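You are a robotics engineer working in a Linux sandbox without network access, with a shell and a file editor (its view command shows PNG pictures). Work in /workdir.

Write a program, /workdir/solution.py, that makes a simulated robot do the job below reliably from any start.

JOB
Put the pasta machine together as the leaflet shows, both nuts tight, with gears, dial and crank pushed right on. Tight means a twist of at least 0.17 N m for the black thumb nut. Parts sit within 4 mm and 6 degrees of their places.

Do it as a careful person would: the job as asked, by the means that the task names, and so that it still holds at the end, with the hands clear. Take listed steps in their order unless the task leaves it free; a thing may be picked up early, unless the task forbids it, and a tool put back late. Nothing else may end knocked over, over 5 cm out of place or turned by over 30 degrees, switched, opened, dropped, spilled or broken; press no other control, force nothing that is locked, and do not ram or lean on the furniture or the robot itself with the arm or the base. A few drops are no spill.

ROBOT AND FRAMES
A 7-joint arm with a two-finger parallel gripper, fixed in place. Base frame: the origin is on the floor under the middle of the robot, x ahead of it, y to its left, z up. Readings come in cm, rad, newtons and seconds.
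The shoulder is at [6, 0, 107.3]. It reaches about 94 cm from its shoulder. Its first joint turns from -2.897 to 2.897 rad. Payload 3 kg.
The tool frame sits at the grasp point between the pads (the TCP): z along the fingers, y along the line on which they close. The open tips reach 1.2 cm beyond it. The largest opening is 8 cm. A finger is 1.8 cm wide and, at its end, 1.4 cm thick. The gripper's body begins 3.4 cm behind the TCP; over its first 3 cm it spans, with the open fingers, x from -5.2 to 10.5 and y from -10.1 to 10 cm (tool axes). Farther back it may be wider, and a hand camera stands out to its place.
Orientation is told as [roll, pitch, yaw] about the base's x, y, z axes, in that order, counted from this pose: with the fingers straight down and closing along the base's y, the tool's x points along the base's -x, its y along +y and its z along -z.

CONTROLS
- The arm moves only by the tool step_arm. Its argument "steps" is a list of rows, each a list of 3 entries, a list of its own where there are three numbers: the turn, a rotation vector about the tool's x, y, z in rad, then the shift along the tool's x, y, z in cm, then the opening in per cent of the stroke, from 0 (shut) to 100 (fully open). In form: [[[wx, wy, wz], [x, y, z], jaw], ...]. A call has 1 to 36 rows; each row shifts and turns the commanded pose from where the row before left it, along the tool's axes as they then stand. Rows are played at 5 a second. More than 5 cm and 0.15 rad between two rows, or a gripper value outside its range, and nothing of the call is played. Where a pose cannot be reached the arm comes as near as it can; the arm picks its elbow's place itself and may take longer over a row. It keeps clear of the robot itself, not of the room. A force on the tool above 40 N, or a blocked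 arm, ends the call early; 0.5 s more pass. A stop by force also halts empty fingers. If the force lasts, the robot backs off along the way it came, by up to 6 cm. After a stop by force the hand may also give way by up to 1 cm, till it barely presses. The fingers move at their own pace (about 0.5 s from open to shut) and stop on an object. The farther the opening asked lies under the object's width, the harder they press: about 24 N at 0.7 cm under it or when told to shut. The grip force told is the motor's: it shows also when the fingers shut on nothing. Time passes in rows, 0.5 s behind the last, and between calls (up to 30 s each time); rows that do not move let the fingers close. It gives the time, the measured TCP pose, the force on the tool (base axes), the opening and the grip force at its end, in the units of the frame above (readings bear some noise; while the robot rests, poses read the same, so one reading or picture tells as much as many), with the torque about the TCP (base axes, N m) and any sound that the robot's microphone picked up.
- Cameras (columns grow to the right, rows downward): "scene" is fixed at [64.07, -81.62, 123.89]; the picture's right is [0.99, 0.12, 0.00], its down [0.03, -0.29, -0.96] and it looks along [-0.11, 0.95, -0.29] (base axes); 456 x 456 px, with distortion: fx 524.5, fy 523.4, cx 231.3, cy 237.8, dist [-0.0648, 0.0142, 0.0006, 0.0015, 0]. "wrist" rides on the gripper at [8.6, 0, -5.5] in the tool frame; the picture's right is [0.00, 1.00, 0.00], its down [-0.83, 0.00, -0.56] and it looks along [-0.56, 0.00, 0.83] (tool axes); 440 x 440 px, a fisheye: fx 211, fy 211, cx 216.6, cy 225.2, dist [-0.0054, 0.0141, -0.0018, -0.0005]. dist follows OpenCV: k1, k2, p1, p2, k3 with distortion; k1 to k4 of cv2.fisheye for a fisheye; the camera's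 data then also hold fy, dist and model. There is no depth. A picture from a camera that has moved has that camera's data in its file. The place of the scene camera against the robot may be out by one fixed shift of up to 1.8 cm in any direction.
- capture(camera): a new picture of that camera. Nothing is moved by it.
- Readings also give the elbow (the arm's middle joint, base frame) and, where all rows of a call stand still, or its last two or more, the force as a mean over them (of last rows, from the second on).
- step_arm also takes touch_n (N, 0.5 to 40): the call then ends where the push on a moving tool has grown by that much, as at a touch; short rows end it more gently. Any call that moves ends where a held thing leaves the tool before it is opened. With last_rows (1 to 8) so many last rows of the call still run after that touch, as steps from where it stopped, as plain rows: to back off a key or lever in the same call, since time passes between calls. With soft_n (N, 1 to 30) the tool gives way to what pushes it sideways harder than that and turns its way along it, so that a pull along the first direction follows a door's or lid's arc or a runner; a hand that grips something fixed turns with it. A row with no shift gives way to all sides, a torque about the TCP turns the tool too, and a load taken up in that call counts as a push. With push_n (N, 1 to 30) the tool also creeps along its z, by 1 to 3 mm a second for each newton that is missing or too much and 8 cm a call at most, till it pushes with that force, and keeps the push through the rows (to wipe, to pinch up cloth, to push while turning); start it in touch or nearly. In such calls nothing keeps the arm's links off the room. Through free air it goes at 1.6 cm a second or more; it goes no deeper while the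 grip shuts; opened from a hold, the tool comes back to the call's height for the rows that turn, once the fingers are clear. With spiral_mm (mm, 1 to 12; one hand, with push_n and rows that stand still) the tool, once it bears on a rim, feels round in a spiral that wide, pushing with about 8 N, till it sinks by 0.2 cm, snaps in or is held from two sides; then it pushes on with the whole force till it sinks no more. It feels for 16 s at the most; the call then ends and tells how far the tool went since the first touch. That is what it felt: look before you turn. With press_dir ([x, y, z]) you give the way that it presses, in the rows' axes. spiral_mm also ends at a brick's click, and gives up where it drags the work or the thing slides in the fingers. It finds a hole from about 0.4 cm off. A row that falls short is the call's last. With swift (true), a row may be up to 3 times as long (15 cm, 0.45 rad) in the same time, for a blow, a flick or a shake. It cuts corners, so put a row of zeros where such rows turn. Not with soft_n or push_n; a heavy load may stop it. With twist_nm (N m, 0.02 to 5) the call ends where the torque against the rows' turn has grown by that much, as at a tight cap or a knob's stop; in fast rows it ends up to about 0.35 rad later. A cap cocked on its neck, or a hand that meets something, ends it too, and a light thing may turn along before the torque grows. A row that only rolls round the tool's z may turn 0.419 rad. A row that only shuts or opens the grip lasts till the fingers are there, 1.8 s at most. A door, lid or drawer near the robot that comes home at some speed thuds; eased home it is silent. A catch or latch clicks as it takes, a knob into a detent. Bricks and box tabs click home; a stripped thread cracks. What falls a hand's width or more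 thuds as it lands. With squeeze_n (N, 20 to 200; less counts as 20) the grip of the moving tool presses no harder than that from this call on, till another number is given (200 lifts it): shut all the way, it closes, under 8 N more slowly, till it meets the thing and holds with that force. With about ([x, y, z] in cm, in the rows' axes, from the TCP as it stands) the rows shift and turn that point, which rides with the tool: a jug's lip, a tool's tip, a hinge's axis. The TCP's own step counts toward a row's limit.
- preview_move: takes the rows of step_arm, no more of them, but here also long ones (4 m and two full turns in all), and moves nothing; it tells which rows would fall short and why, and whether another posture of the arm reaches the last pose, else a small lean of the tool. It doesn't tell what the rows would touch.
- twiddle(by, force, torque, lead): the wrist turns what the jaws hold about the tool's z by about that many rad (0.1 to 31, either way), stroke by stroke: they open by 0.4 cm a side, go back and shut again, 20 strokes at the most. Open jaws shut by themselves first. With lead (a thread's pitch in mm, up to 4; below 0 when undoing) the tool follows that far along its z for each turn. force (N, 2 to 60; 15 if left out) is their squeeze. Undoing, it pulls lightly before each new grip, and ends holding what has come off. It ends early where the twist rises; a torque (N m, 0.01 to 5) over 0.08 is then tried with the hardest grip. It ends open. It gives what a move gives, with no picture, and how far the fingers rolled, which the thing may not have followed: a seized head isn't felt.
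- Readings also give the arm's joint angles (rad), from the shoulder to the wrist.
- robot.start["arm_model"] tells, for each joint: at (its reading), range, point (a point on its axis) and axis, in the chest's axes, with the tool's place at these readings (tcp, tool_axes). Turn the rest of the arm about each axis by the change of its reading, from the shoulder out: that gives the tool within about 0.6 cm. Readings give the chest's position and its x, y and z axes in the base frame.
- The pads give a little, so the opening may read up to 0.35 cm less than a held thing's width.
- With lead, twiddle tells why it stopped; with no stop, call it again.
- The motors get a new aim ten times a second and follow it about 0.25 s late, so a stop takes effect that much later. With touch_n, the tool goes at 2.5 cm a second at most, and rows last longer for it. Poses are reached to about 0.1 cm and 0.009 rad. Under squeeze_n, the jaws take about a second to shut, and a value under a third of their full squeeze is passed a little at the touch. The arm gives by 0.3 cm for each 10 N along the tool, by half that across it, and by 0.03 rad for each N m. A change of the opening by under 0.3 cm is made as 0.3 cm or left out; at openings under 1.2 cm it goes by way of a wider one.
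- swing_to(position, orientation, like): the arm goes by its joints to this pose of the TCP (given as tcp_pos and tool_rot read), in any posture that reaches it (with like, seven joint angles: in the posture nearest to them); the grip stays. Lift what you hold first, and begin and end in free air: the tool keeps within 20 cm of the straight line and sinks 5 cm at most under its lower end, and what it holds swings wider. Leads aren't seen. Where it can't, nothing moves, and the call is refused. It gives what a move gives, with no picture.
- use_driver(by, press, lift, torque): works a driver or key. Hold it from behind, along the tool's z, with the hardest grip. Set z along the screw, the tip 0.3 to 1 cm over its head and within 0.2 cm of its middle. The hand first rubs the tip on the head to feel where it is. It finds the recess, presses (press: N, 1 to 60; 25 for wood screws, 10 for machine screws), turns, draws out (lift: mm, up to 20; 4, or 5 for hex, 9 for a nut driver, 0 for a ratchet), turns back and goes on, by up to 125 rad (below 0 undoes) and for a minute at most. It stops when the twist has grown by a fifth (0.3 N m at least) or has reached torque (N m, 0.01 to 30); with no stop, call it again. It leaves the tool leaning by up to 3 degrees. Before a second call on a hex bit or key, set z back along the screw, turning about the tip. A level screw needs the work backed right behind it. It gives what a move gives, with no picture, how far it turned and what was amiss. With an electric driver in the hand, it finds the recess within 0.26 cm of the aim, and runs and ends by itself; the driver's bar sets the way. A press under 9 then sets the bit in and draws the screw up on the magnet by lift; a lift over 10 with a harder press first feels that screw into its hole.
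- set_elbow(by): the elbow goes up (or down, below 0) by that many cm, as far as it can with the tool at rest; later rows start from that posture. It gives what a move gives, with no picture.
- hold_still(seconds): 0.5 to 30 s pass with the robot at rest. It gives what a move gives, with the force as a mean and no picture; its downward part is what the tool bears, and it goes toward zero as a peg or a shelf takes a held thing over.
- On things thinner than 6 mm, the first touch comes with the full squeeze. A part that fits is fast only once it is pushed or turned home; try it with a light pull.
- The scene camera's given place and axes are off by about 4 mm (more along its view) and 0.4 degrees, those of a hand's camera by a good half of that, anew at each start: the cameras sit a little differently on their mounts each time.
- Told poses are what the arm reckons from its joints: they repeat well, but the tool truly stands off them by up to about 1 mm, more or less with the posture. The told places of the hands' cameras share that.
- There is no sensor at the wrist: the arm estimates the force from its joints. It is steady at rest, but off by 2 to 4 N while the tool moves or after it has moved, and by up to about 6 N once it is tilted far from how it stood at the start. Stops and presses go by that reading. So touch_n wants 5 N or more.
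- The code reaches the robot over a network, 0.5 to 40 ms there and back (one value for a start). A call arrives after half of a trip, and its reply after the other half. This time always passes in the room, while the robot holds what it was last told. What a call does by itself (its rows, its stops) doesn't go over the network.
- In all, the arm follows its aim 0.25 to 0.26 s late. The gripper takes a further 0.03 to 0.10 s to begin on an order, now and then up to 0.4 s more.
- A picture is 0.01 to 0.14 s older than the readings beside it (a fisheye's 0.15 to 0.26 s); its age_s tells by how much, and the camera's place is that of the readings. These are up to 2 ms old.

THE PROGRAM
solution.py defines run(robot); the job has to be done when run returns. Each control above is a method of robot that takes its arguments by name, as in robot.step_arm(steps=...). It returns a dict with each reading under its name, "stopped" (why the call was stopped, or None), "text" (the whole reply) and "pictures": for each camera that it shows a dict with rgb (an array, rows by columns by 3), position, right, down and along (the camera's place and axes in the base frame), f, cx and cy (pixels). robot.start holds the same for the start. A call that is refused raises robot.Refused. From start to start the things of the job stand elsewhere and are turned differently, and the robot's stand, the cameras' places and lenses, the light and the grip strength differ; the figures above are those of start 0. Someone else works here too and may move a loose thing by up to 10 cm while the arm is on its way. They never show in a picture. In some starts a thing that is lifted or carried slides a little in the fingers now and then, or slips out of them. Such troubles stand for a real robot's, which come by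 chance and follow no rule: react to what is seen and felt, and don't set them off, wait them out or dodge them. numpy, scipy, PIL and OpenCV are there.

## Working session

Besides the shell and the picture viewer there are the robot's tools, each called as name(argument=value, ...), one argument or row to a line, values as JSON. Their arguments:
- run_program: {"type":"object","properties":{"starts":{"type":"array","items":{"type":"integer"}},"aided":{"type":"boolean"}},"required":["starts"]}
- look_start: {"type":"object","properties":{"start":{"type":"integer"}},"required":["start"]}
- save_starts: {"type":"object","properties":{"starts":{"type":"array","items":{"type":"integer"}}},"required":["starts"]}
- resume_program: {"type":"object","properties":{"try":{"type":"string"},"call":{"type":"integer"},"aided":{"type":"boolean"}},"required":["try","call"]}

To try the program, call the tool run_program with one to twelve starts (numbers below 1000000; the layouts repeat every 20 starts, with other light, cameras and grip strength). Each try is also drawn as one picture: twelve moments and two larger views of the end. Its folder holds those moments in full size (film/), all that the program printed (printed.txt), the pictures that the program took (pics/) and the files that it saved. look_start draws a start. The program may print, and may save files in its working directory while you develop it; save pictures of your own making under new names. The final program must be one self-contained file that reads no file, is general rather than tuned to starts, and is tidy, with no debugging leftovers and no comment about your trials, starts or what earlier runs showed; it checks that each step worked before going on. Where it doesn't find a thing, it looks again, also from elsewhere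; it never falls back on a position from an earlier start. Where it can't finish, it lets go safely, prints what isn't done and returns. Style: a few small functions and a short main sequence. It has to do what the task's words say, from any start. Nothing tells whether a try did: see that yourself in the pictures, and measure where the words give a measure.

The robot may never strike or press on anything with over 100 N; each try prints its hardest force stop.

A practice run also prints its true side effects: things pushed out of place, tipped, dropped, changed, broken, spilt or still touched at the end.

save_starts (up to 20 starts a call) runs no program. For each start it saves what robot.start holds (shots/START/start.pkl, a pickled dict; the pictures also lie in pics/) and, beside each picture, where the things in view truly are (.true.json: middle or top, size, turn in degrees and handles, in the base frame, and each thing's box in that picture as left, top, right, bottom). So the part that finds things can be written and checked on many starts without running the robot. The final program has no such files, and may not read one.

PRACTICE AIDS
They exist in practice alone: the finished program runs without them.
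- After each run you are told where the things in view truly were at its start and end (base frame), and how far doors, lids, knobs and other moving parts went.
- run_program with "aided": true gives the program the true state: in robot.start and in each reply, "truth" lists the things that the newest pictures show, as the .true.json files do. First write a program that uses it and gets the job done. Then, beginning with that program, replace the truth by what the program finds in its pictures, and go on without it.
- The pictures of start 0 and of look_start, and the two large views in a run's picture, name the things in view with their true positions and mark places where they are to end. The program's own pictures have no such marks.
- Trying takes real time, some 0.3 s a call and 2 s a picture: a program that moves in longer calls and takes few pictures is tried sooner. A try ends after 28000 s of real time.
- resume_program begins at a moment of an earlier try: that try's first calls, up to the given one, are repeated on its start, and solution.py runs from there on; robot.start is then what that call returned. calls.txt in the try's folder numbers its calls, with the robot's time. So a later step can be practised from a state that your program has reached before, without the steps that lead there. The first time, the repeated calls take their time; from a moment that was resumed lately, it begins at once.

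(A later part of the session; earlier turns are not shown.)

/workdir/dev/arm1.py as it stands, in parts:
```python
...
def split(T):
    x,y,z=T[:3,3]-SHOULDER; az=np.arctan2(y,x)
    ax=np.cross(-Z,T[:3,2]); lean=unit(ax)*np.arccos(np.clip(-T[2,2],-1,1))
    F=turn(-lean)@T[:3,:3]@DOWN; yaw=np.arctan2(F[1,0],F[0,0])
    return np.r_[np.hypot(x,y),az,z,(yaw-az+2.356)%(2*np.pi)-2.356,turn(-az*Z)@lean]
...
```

```bash
cd /workdir && cat src/z_main.py && cat src/i_work.py
```

```text
def run(robot):
    fitter = Fitter(robot)
    tasks = [("finding the frame", fitter.find_frame), ("finding the parts", fitter.survey)]
    tasks += [(f"mounting the {step.kind.name}", partial(fitter.install, step)) for step in STEPS]
    tasks += [(f"checking the {step.kind.name}", partial(fitter.review, step)) for step in STEPS[-5:]]
    while tasks and fitter.attempt(tasks[0][1]):
        tasks.pop(0)
    fitter.withdraw()
    print("Not done: " + ", ".join(name for name, _ in tasks) if tasks else "The pasta machine is put together.")
# ---------------------------------------------------------------- the work

ATTEMPTS = 12


class Fitter(Bench):
    """Takes the parts and mounts them."""

    held = None     # the part in the fingers
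    grip = None
    hold = None     # its pose in the tool frame

    def plan_seat(self, part, step, obstacles=None):
        spins = spun(X) if part.kind is CRANK else part.kind.twins
        ends = [self.frame.pose @ pose(step.seat + drop) @ spin for drop in step.drops for spin in spins]
        fees = np.repeat(norm(step.drops, axis=1), len(spins))
        return plan(part, ends, fees, self.frame.pose[:3, :3] @ step.way, obstacles or self.obstacles(part))

    def berths(self, part):
        """Free poses in which a part may be put down, and a fee for each: the more upright, the less.

        The hand can't turn a part by a full quarter on the table, so it may let go of it a little aslant.
        """
        def free(place, things, gap):
            return all(overlap(Thing(kind, pose(lift * Z) @ place), thing) < -gap
                       for thing, lift in product(things, (0, 1.5, 3)))

        kind, obstacles = part.kind, self.obstacles(part)
        homes = [home for home in self.homes if home.kind is kind and home.tilt < 0.3
                 and norm(home.place - part.place) > 2 and free(home.pose, self.others(part), -0.1)]
        options = [(home.pose @ twin, 0.0) for home, twin in product(homes, kind.twins)]
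        slants = (0, -0.262, 0.262) if part.tilt > 0.5 else (0,)
        for spot, up, heading in product(self.spots * (kind is not WIPER), kind.ups, np.arange(8) * np.pi / 4):
            level = Thing(kind, resting(kind, up, heading, spot))
            if level.tilt < part.tilt + 0.5 and free(level.pose, obstacles, 0.4):
                options += [(resting(kind, apply(turn(Y * slant), up), heading, spot),
                             0.5 + 2 * level.tilt + abs(slant)) for slant in slants]
        return map(np.array, zip(*options or [(part.pose, np.inf)]))

    def plan_detour(self, part, step):
        """A plan to put a part down more upright, or where it can next be set more upright or be mounted."""
        (ends, fees), obstacles, tried = self.berths(part), self.obstacles(part), []
        while len(tried) < 24 and (detour := plan(part, ends, fees, 3 * Z, obstacles)):
            moved = Thing(part.kind, detour.end)
            if (moved.tilt < part.tilt - 0.5 or self.plan_seat(moved, step, obstacles)
                    or plan(moved, ends, np.where(fees < 2 * moved.tilt, 0, np.inf), 3 * Z, obstacles)):
                return detour
            fees[(ends == detour.end).all((1, 2))] = np.inf
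            tried.append(detour)
        return tried[len(self.homes) % len(tried)] if tried else None

    def take(self, part, plan, views):
        """Grips a part as planned and lifts it."""
        arm, grip, others = self.arm, plan.grip, self.others(part)
        arm.opening = min(8, grip.width + 0.6 + min(1.4, 2 * max(0, plan.room - 0.3)))
        arm.travel(plan.start @ grip.tool @ pose(-4 * Z))
        view = arm.look()
        part.pose, _ = fit(part.shape, plan.start, [*views, view], others, [0.15] * 3 + [0.02] * 3, 0.3)
        faded = self.doubt(part) < 2 and tint(part, [view], others) < 0.5 * tint(part, views, others)
        if faded and fit(part.shape, part.pose, [view], others, [0.01] * 6, 0.2)[1] < 0.45:
            raise Setback(f"the {part.kind.name} has moved")
        self.grip = grip
        arm.feel(part.pose @ grip.tool @ pose(-1.2 * Z))
        if arm.reply["stopped"] or arm.feel(part.pose @ grip.tool, stride=0.7) > 1.2:
            raise Setback("something is in the way")
        if arm.reply["stopped"]:
            arm.shift(0.1 * Z)
        arm.jaws(0)
        if not max(0.12, grip.width - 0.45) < arm.width < grip.width + 0.25:
            raise Setback(f"the {part.kind.name} is not in the fingers")
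        arm.least = max(0.06, grip.width - 0.8)
        miss = inv(arm.tool) @ part.pose @ grip.tool
        self.held, self.hold = part, turn(rotvec(miss) * Y, miss[:3, 3] * (X + Z)) @ inv(grip.tool)
        if part.bottom < BOARD + 1.5 and norm(part.place - self.frame.place) > 17:
            self.homes.append(Thing(part.kind, part.pose))
        self.misses.clear()
        arm.shift(3 * Z)

    def carry(self, place):
        groups = [group for group in ([self.frame, *self.mounted], self.leaflet) if group]
        hulls = [Solid(loft(*(thing.corners for thing in group)), spacing=9) for group in groups]
        self.arm.travel(place @ inv(self.hold), apply(self.hold, self.held.shape.skin), hulls)

    def measure_hold(self):
        """Measures how the part sits in the fingers, between which it may have slid. Returns the view."""
        part, view, tool = self.held, self.arm.look(), self.arm.tool
        spread = [0.05, 0.02, 0.05, 0.03 if part.kind is CRANK else 0.003, 0.002, 0.003]
        part.pose = tool @ self.hold
        refit(part, [view], self.others(part), spread, [0.3, 0, 0.3, 0, 0.07, 0], tool)
        if part.score > 0.33:
            self.hold = inv(tool) @ part.pose
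        return view

    def track(self, views):
        """Takes one more picture, and measures the held part and the frame, which the part may come to hide."""
        views.append(self.measure_hold())
        if self.held.score < 0.33 and len(views) == 1:
            raise Setback(f"the {self.held.kind.name} does not sit in the fingers as it should")
        with suppress(*[Setback] * (len(views) > 1)):
            self.refit_frame(views[-2:], self.held, reach=0.5)

    def holding_at(self, spot):
        """The tool pose that brings the held part to a pose in the frame."""
        return self.frame.pose @ spot @ inv(self.hold)

    def lacking(self, end, out):
        return ((inv(self.frame.pose) @ self.arm.tool @ self.hold)[:3, 3] - end[:3, 3]) @ out

    def insert(self, end, step):
        """Carries the held part to the frame and slides it in; where it snags, it feels round for the way.

        The cover hides the frame, so it is first held aside. The catcher may snag on a low rail, so little counts.
        """
        arm, out, end = self.arm, unit(step.way), inv(self.frame.pose) @ end
        short = (end[:3, 3] - step.seat) @ out
        entry = pose(step.way - short * out) @ end
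        goal = pose((0 if short > 0.3 else -0.4) * out) @ end
        lookout = pose(LEAD * out - 8 * Y * (step.kind is COVER)) @ entry
        self.carry(self.frame.pose @ lookout)
        for number in range(3):
            views = []
            for _ in range(2):
                self.track(views)
                arm.reach(self.holding_at(entry))
            aside = pose(X * np.sign(step.seat[0]) * (step.kind is LOWER) * (0.1 + 0.06 * number))
            via = [self.holding_at(aside @ pose(-2.5 * out) @ entry)] if step.kind is LOWER else []
            arm.ease(self.holding_at(aside @ goal), via)
            if self.lacking(end, out) > (0.15 if step.kind is CATCHER else step.slack):
                arm.grope(self.frame.pose[:3, :3] @ -out)
            if self.lacking(end, out) < step.slack:
                return
            arm.shift(self.frame.pose[:3, :3] @ out * (norm(step.way) + 1 - short - self.lacking(end, out)))
            arm.reach(self.holding_at(lookout))
        raise Setback(f"the {step.kind.name} does not go in")

    def let_go(self):
        self.held.pose, self.held, self.arm.least = self.arm.tool @ self.hold, None, 0
        self.arm.jaws(min(8, self.grip.width + 0.7))
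        self.arm.feel(self.arm.aim @ pose(-4 * Z))

    def put_down(self, end):
        self.carry(pose(3 * Z) @ end)
        self.measure_hold()
        self.arm.reach(pose(1.5 * Z) @ end @ inv(self.hold))
        self.arm.ease(pose(-0.4 * Z) @ end @ inv(self.hold))
        self.let_go()

    def stand_up(self, wiper, views):
        """Sets a flat wiper on its edge, if it can: lets it tip off a stand's side and squeezes it against that."""
        arm, obstacles = self.arm, self.obstacles(wiper)
        rails = [stand.pose @ spin for stand in self.stands if stand.kind.name == "wiper stand" for spin in HALF_TURN]
        options = [(rail, rail @ pose((x, 0.95, 0.25)) @ spin @ DOWN, 0.05 * abs(x))
                   for rail, x, spin in product(rails, (0, -3, 3), HALF_TURN)]
        for rail, tool, _ in sorted(options, key=lambda option: effort(option[1]) + option[2]):
            ends = [rail @ pose((0, 1.15, -0.05)) @ spin @ turn(X * np.pi / 2) for spin in HALF_TURN]
            free = effort(tool) < np.inf and room(tool, 3.3, 3 * Z, obstacles, TABLE) > TIGHT
            if detour := free and plan(wiper, ends, 0, 3 * Z, obstacles):
                self.take(wiper, detour, views)
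                self.put_down(detour.end)
                arm.opening = 3.9
                arm.travel(tool)
                for opening in (3.5, 3.1, 2.7, 2.3, 1.8, 2.6):
                    arm.opening = opening
                    arm.follow([pose(rail[:3, 1] * (opening - 3.9) / 2) @ tool] * 2)
                arm.shift(3 * Z)
                return True
        return False

    def set_aside(self, part, step, views):
        """Puts a part down so that it can be gripped better, if it can."""
        if part.kind is WIPER and part.tilt > 0.5:
            return self.stand_up(part, views)
        if detour := self.plan_detour(part, step):
            self.take(part, detour, views)
            self.put_down(detour.end)
        return bool(detour)

    def push(self, part, point, direction, travel, gap=0):
        """Pushes a part along with the finger tips till they are at a point. Returns whether there was room."""
        arm, obstacles = self.arm, [thing for thing in self.obstacles(part) if not gap or thing.kind is not part.kind]
        if not (choice := plan_push(point, direction, travel, gap, obstacles)):
            return False
        tool, rest = choice
        start = pose(-(travel + 1.2) * direction) @ tool
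        arm.opening = gap
        arm.travel(start @ pose(-3 * Z))
        arm.reach(start)
        arm.ease(pose((0.4 - rest) * direction) @ tool)
        if gap and (tool - arm.tool)[:3, 3] @ direction > 0.5 + rest:
            arm.grope(direction)
        part.pose = pose(direction * min(travel, travel + (arm.tool - tool)[:3, 3] @ direction)) @ part.pose
        arm.shift(-1.5 * direction)
        arm.shift(4 * Z)
        return True

    def push_home(self, part, step):
        back, way = step.shove
        point, direction = apply(self.frame.pose, np.add(step.seat, back)), self.frame.pose[:3, :3] @ way
        if not self.push(part, point, direction, -self.offset(part, step) @ way, step.gap):
            raise Setback(f"there is no room to push the {part.kind.name}")

    def nudge(self, part):
        """Slides a part that can't be gripped toward more room and an easier reach, if it can."""
        def comfort(place):
            return min(25, norm(place - self.frame.place)) - max(12, abs(norm((place - SHOULDER)[:2]) - 55))

        def free(shift):
            path = [Thing(part.kind, pose(share * shift + 0.2 * Z) @ part.pose) for share in (0.25, 0.5, 0.75, 1)]
            return all(overlap(moved, thing) < 0.15 for moved, thing in product(path, self.obstacles(part)))

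        shifts = [shift for far in (8, 4.5) for shift in rod(Z, [0], far)
                  if comfort(part.place + shift) >= comfort(part.place)]
        for shift in sorted(shifts, key=lambda shift: -comfort(part.place + shift)):
            depths = part.corners @ unit(shift)
            back = part.corners[depths < depths.min() + 0.4].mean(0) * (1, 1, 0) + Z * (part.bottom + 0.55)
            if free(shift) and self.push(part, back + shift, unit(shift), norm(shift)):
                return True
        return False

    def tighten(self, nut):
        """Screws a nut down its stud till it is felt to be tight, and gives it a last, firmer twist."""
        arm = self.arm
        start = cartesian(np.r_[polar(pose(np.r_[nut.place[:2], self.level + 12.4]) @ DOWN)[:3], 0.8, 0, 0, 0])
        arm.opening = 3.6
        arm.travel(start)
        for _ in range(8):
            if arm.screw(12.5, 0.2):
                arm.screw(2, 0.3)
                nut.pose = pose(np.r_[nut.place[:2], self.level + 11.3])
                return arm.shift(3 * Z)
            if arm.width < 2.5:
                nut.score = 0
                break
            arm.follow([cartesian(np.r_[polar(start)[:3], polar(arm.tool)[3], 0, 0, 0])])
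        raise Setback("the thumb nut does not get tight")

    def settle(self, part, step):
        """Checks whether a part is seated, and screws or pushes it on where that is the way.

        A nut is always screwed on, and the crank, which swings when it is let go, is always pushed.
        A nut whose wheel sinks right down to the cover is upside down.
        """
        pending = part.kind in (NUT, CRANK)
        for _ in range(4):
            self.inspect(part, step)
            off = self.offset(part, step)
            short, across = (-off @ step.shove[1], norm(np.cross(off, step.shove[1]))) if step.shove else (0, norm(off))
            if part.kind is NUT and short < -0.25 and part.tilt < 0.5:
                part.pose = part.pose @ turn(X * np.pi, 0.64 * Z)
            seen = part.score > (0.25 if part.kind is GEAR else 0.35)
            if not seen or across > (0.7 if step.shove else 0.35) or (part.tilt > 0.5 and not step.gap):
                return False
            if -0.45 < short < 0.27 and across < 0.5 and not pending:
                return True
            if part.kind is NUT:
                self.tighten(part)
            else:
                self.push_home(part, step)
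            pending = False

    def choose(self, step):
        """The loose part for a step: the one that is at its seat already, or else the nearest that can be taken."""
        if len(self.misses) % 3 == 2 or not any(part.kind is step.kind for part in self.loose):
            self.seek(step.kind)
        parts = [part for part in self.loose if part.kind is step.kind]
        if not parts:
            raise Setback(f"the {step.kind.name} is not in sight")
        away = {part: norm(self.offset(part, step)) for part in parts}
        return min(parts, key=lambda part: (away[part] > 8, self.doubt(part), not self.plan_seat(part, step),
                                            away[part]))

    def fetch(self, part, step):
        """Takes up the part for a step, first setting it down elsewhere if needed. Returns where it is to go."""
        for _ in range(4):
            on_frame = norm(self.offset(part, step)) < 4.5 and part.score > 0.45
            views = self.inspect(part, step) if on_frame else self.locate(part)
            self.misses.append((part.kind, part.place))
            if direct := self.plan_seat(part, step):
                self.take(part, direct, views)
                return direct.end
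            if not (self.set_aside(part, step, views) or self.doubt(part) > 1 and self.nudge(part)):
                break
        raise Setback(f"the {part.kind.name} can't be gripped as it lies")

    def install(self, step):
        """Carries out a step. A part that was lost over its seat is first looked for there."""
        part = self.choose(step)
        if not part.score and not step.shove and norm(self.offset(part, step)[:2]) < 8:
            part.pose = self.frame.pose @ pose(step.seat)
        elif not part.score:
            self.locate(part)
        if norm(self.offset(part, step)) > 4.5 or not self.settle(part, step):
            self.insert(self.fetch(part, step), step)
            self.let_go()
            if not self.settle(part, step):
                raise Setback(f"the {part.kind.name} is not seated")
        part.pose = pose(apply(self.frame.pose, step.seat), part.pose[:3, :3])
        self.loose.remove(part)
        self.mounted.append(part)

    def review(self, step):
        """Checks a mounted part again, and mounts it anew if it has come off."""
        for part in [part for part in self.mounted if part.kind is step.kind and norm(self.offset(part, step)) < 1]:
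            self.mounted.remove(part)
            self.loose.append(part)
        self.install(step)

    def park(self, part):
        """Puts the held part down at the best free place."""
        part.pose = self.arm.tool @ self.hold
        grip, (ends, fees) = Grip(inv(self.hold), self.grip.width, 0), self.berths(part)
        ends, fees = np.vstack([ends @ twin for twin in part.kind.twins]), np.tile(fees, len(part.kind.twins))
        choice = roomiest(grip, ends, effort(ends @ grip.tool) + fees, 3 * Z, self.obstacles(part), TABLE)
        unturned = pose(self.spots[0] - np.r_[part.place[:2], part.bottom]) @ part.pose
        self.put_down(choice[1] if choice[0] < np.inf else unturned)

    def free_hand(self):
        """Puts down what is in the fingers, if need be on whatever lies below, or notes where it was lost."""
        arm = self.arm
        if self.held and arm.least:
            with suppress(Setback):
                self.park(self.held)
        if self.held and arm.least:
            arm.feel(pose(-20 * Z) @ arm.aim)
            self.let_go()
        if part := self.held:
            part.pose, part.score, self.held = arm.tool @ self.hold, 0, None
        arm.jaws(min(8, arm.width + 0.7))
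        arm.feel(arm.aim @ pose(-4 * Z))

    def attempt(self, action):
        """Tries an action, clearing up after each setback. Returns whether it worked."""
        for number in range(ATTEMPTS):
            try:
                if number:
                    self.free_hand()
                if number and self.tours:
                    self.check_frame()
                action()
                return True
            except (Setback, self.arm.robot.Refused) as setback:
                print(f"Setback: {setback}")
                if self.grip:
                    self.grip.cost += 0.1
        return False

    def withdraw(self):
        """Ends with empty fingers, well clear of the machine."""
        for _ in range(3):
            with suppress(Setback, self.arm.robot.Refused):
                self.free_hand()
                break
        self.arm.shift(8 * Z)
```

```bash
cd /workdir && cat > dev/w9.py <<'EOF'
import cv2,glob,numpy as np
def last(run,idx):
    fs=sorted(glob.glob(f'runs/{run}/pics/*_wrist.png'),key=lambda f:int(f.split('/')[-1].split('_')[0]))
    return [fs[i] for i in idx]
rows=[]
for idx in (-7,-8):
    ims=[]
    for s in (702,707,711,703):
        f=last(f'043_start{s}',[idx])[0]; im=cv2.imread(f)[40:300,90:350]; im=cv2.resize(im,(400,400),interpolation=cv2.INTER_CUBIC); cv2.putText(im,f'{s} '+f.split('/')[-1][:3],(5,20),0,.6,(0,255,255),2); ims.append(im)
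    rows.append(np.hstack(ims))
cv2.imwrite('v/gears043.png',np.vstack(rows))
EOF
python3 dev/w9.py; for s in 605 700 702 706 707 711 712 717 719 705 713 703; do echo "$s: $(tail -1 runs/043_start$s/printed.txt | cut -c1-60) | slips $(grep -c slipped runs/043_start$s/printed.txt) | setbacks $(grep -c Setback runs/043_start$s/printed.txt)"; done
```

```text
605: The pasta machine is put together. | slips 2 | setbacks 3
700: The pasta machine is put together. | slips 0 | setbacks 1
702: The pasta machine is put together. | slips 0 | setbacks 1
706: The pasta machine is put together. | slips 1 | setbacks 5
707: The pasta machine is put together. | slips 0 | setbacks 0
711: The pasta machine is put together. | slips 0 | setbacks 0
712: The pasta machine is put together. | slips 4 | setbacks 6
717: The pasta machine is put together. | slips 1 | setbacks 9
719: The pasta machine is put together. | slips 1 | setbacks 3
705: The pasta machine is put together. | slips 4 | setbacks 10
713: Not done: mounting the lower bearing, mounting the lower bea | slips 2 | setbacks 27
703: The pasta machine is put together. | slips 1 | setbacks 1
```

View /workdir/v/gears043.png

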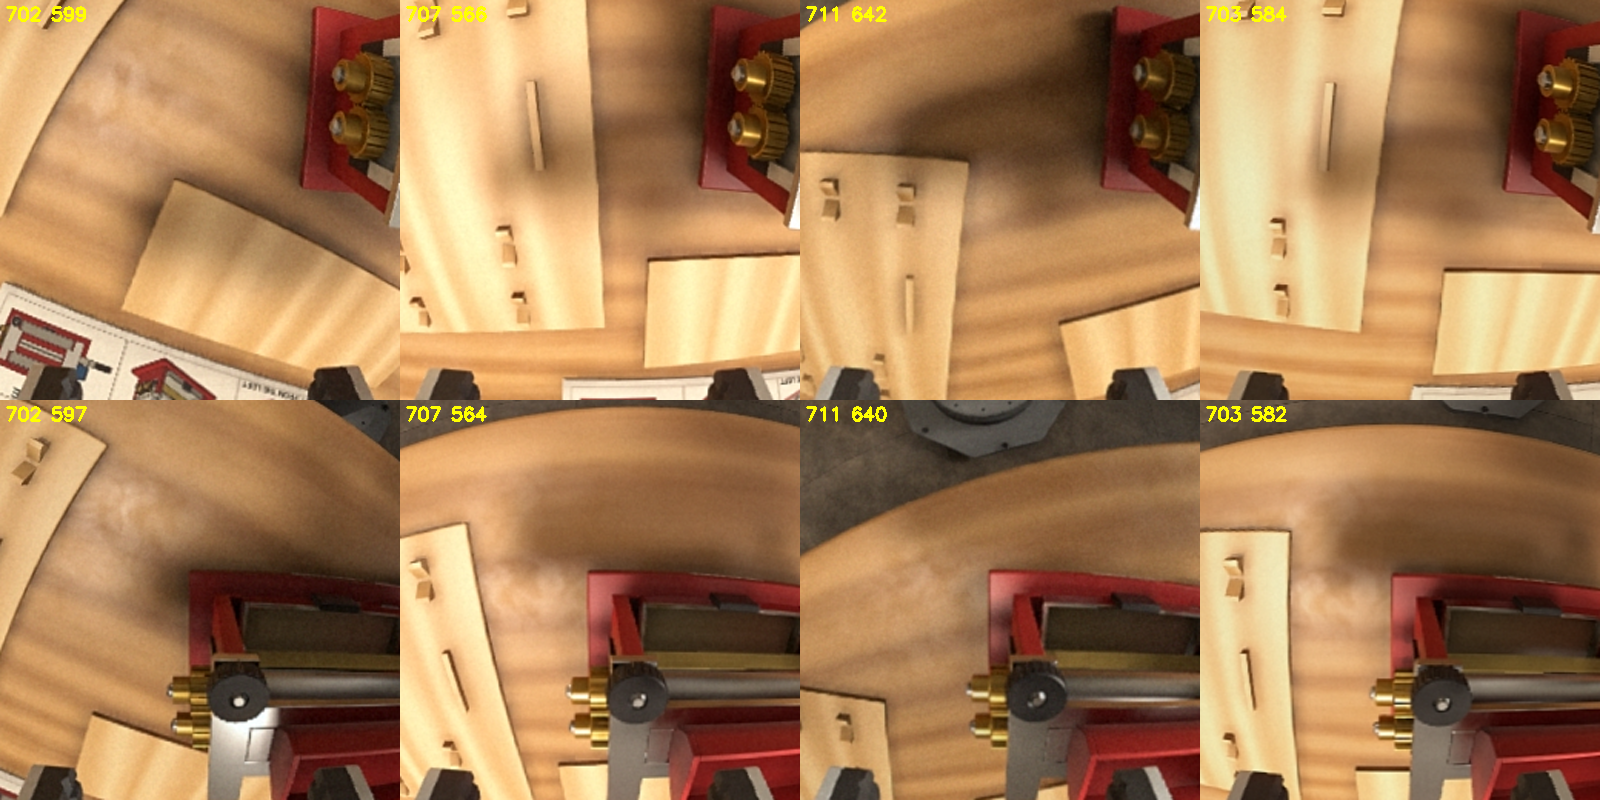

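```bash
cd /workdir && python3 -m py_compile solution.py && echo compiles && cmp solution.py runs/043_start703/solution.py && echo "identical to the tested file"; grep -nE "open\(|imread|imwrite|np\.load|np\.save|pickle|truth|TODO|debug|start [0-9]+|trial" solution.py; grep -nE "^(import|from) " solution.py; grep -n "print(" solution.py
```

```text
compiles
identical to the tested file
5:from contextlib import suppress
6:from dataclasses import dataclass
7:from functools import cached_property, lru_cache, partial
8:from itertools import product
10:import cv2
11:import numpy as np
12:from numpy.linalg import inv, norm
13:from scipy.ndimage import maximum_filter1d
14:from scipy.spatial import ConvexHull
15:from scipy.spatial.transform import Rotation
463:def footprint(pieces, corner, size):
474:    inside = footprint([piece @ attitude[:3, :3].T for piece in shape.pieces], -half * CELL, 2 * half + 1)
501:    taken = footprint(tall, chart.grid[0, 0, :2], len(colours))
1531:                print(f"Setback: {setback}")
1553:    print("Not done: " + ", ".join(name for name, _ in tasks) if tasks else "The pasta machine is put together.")
```

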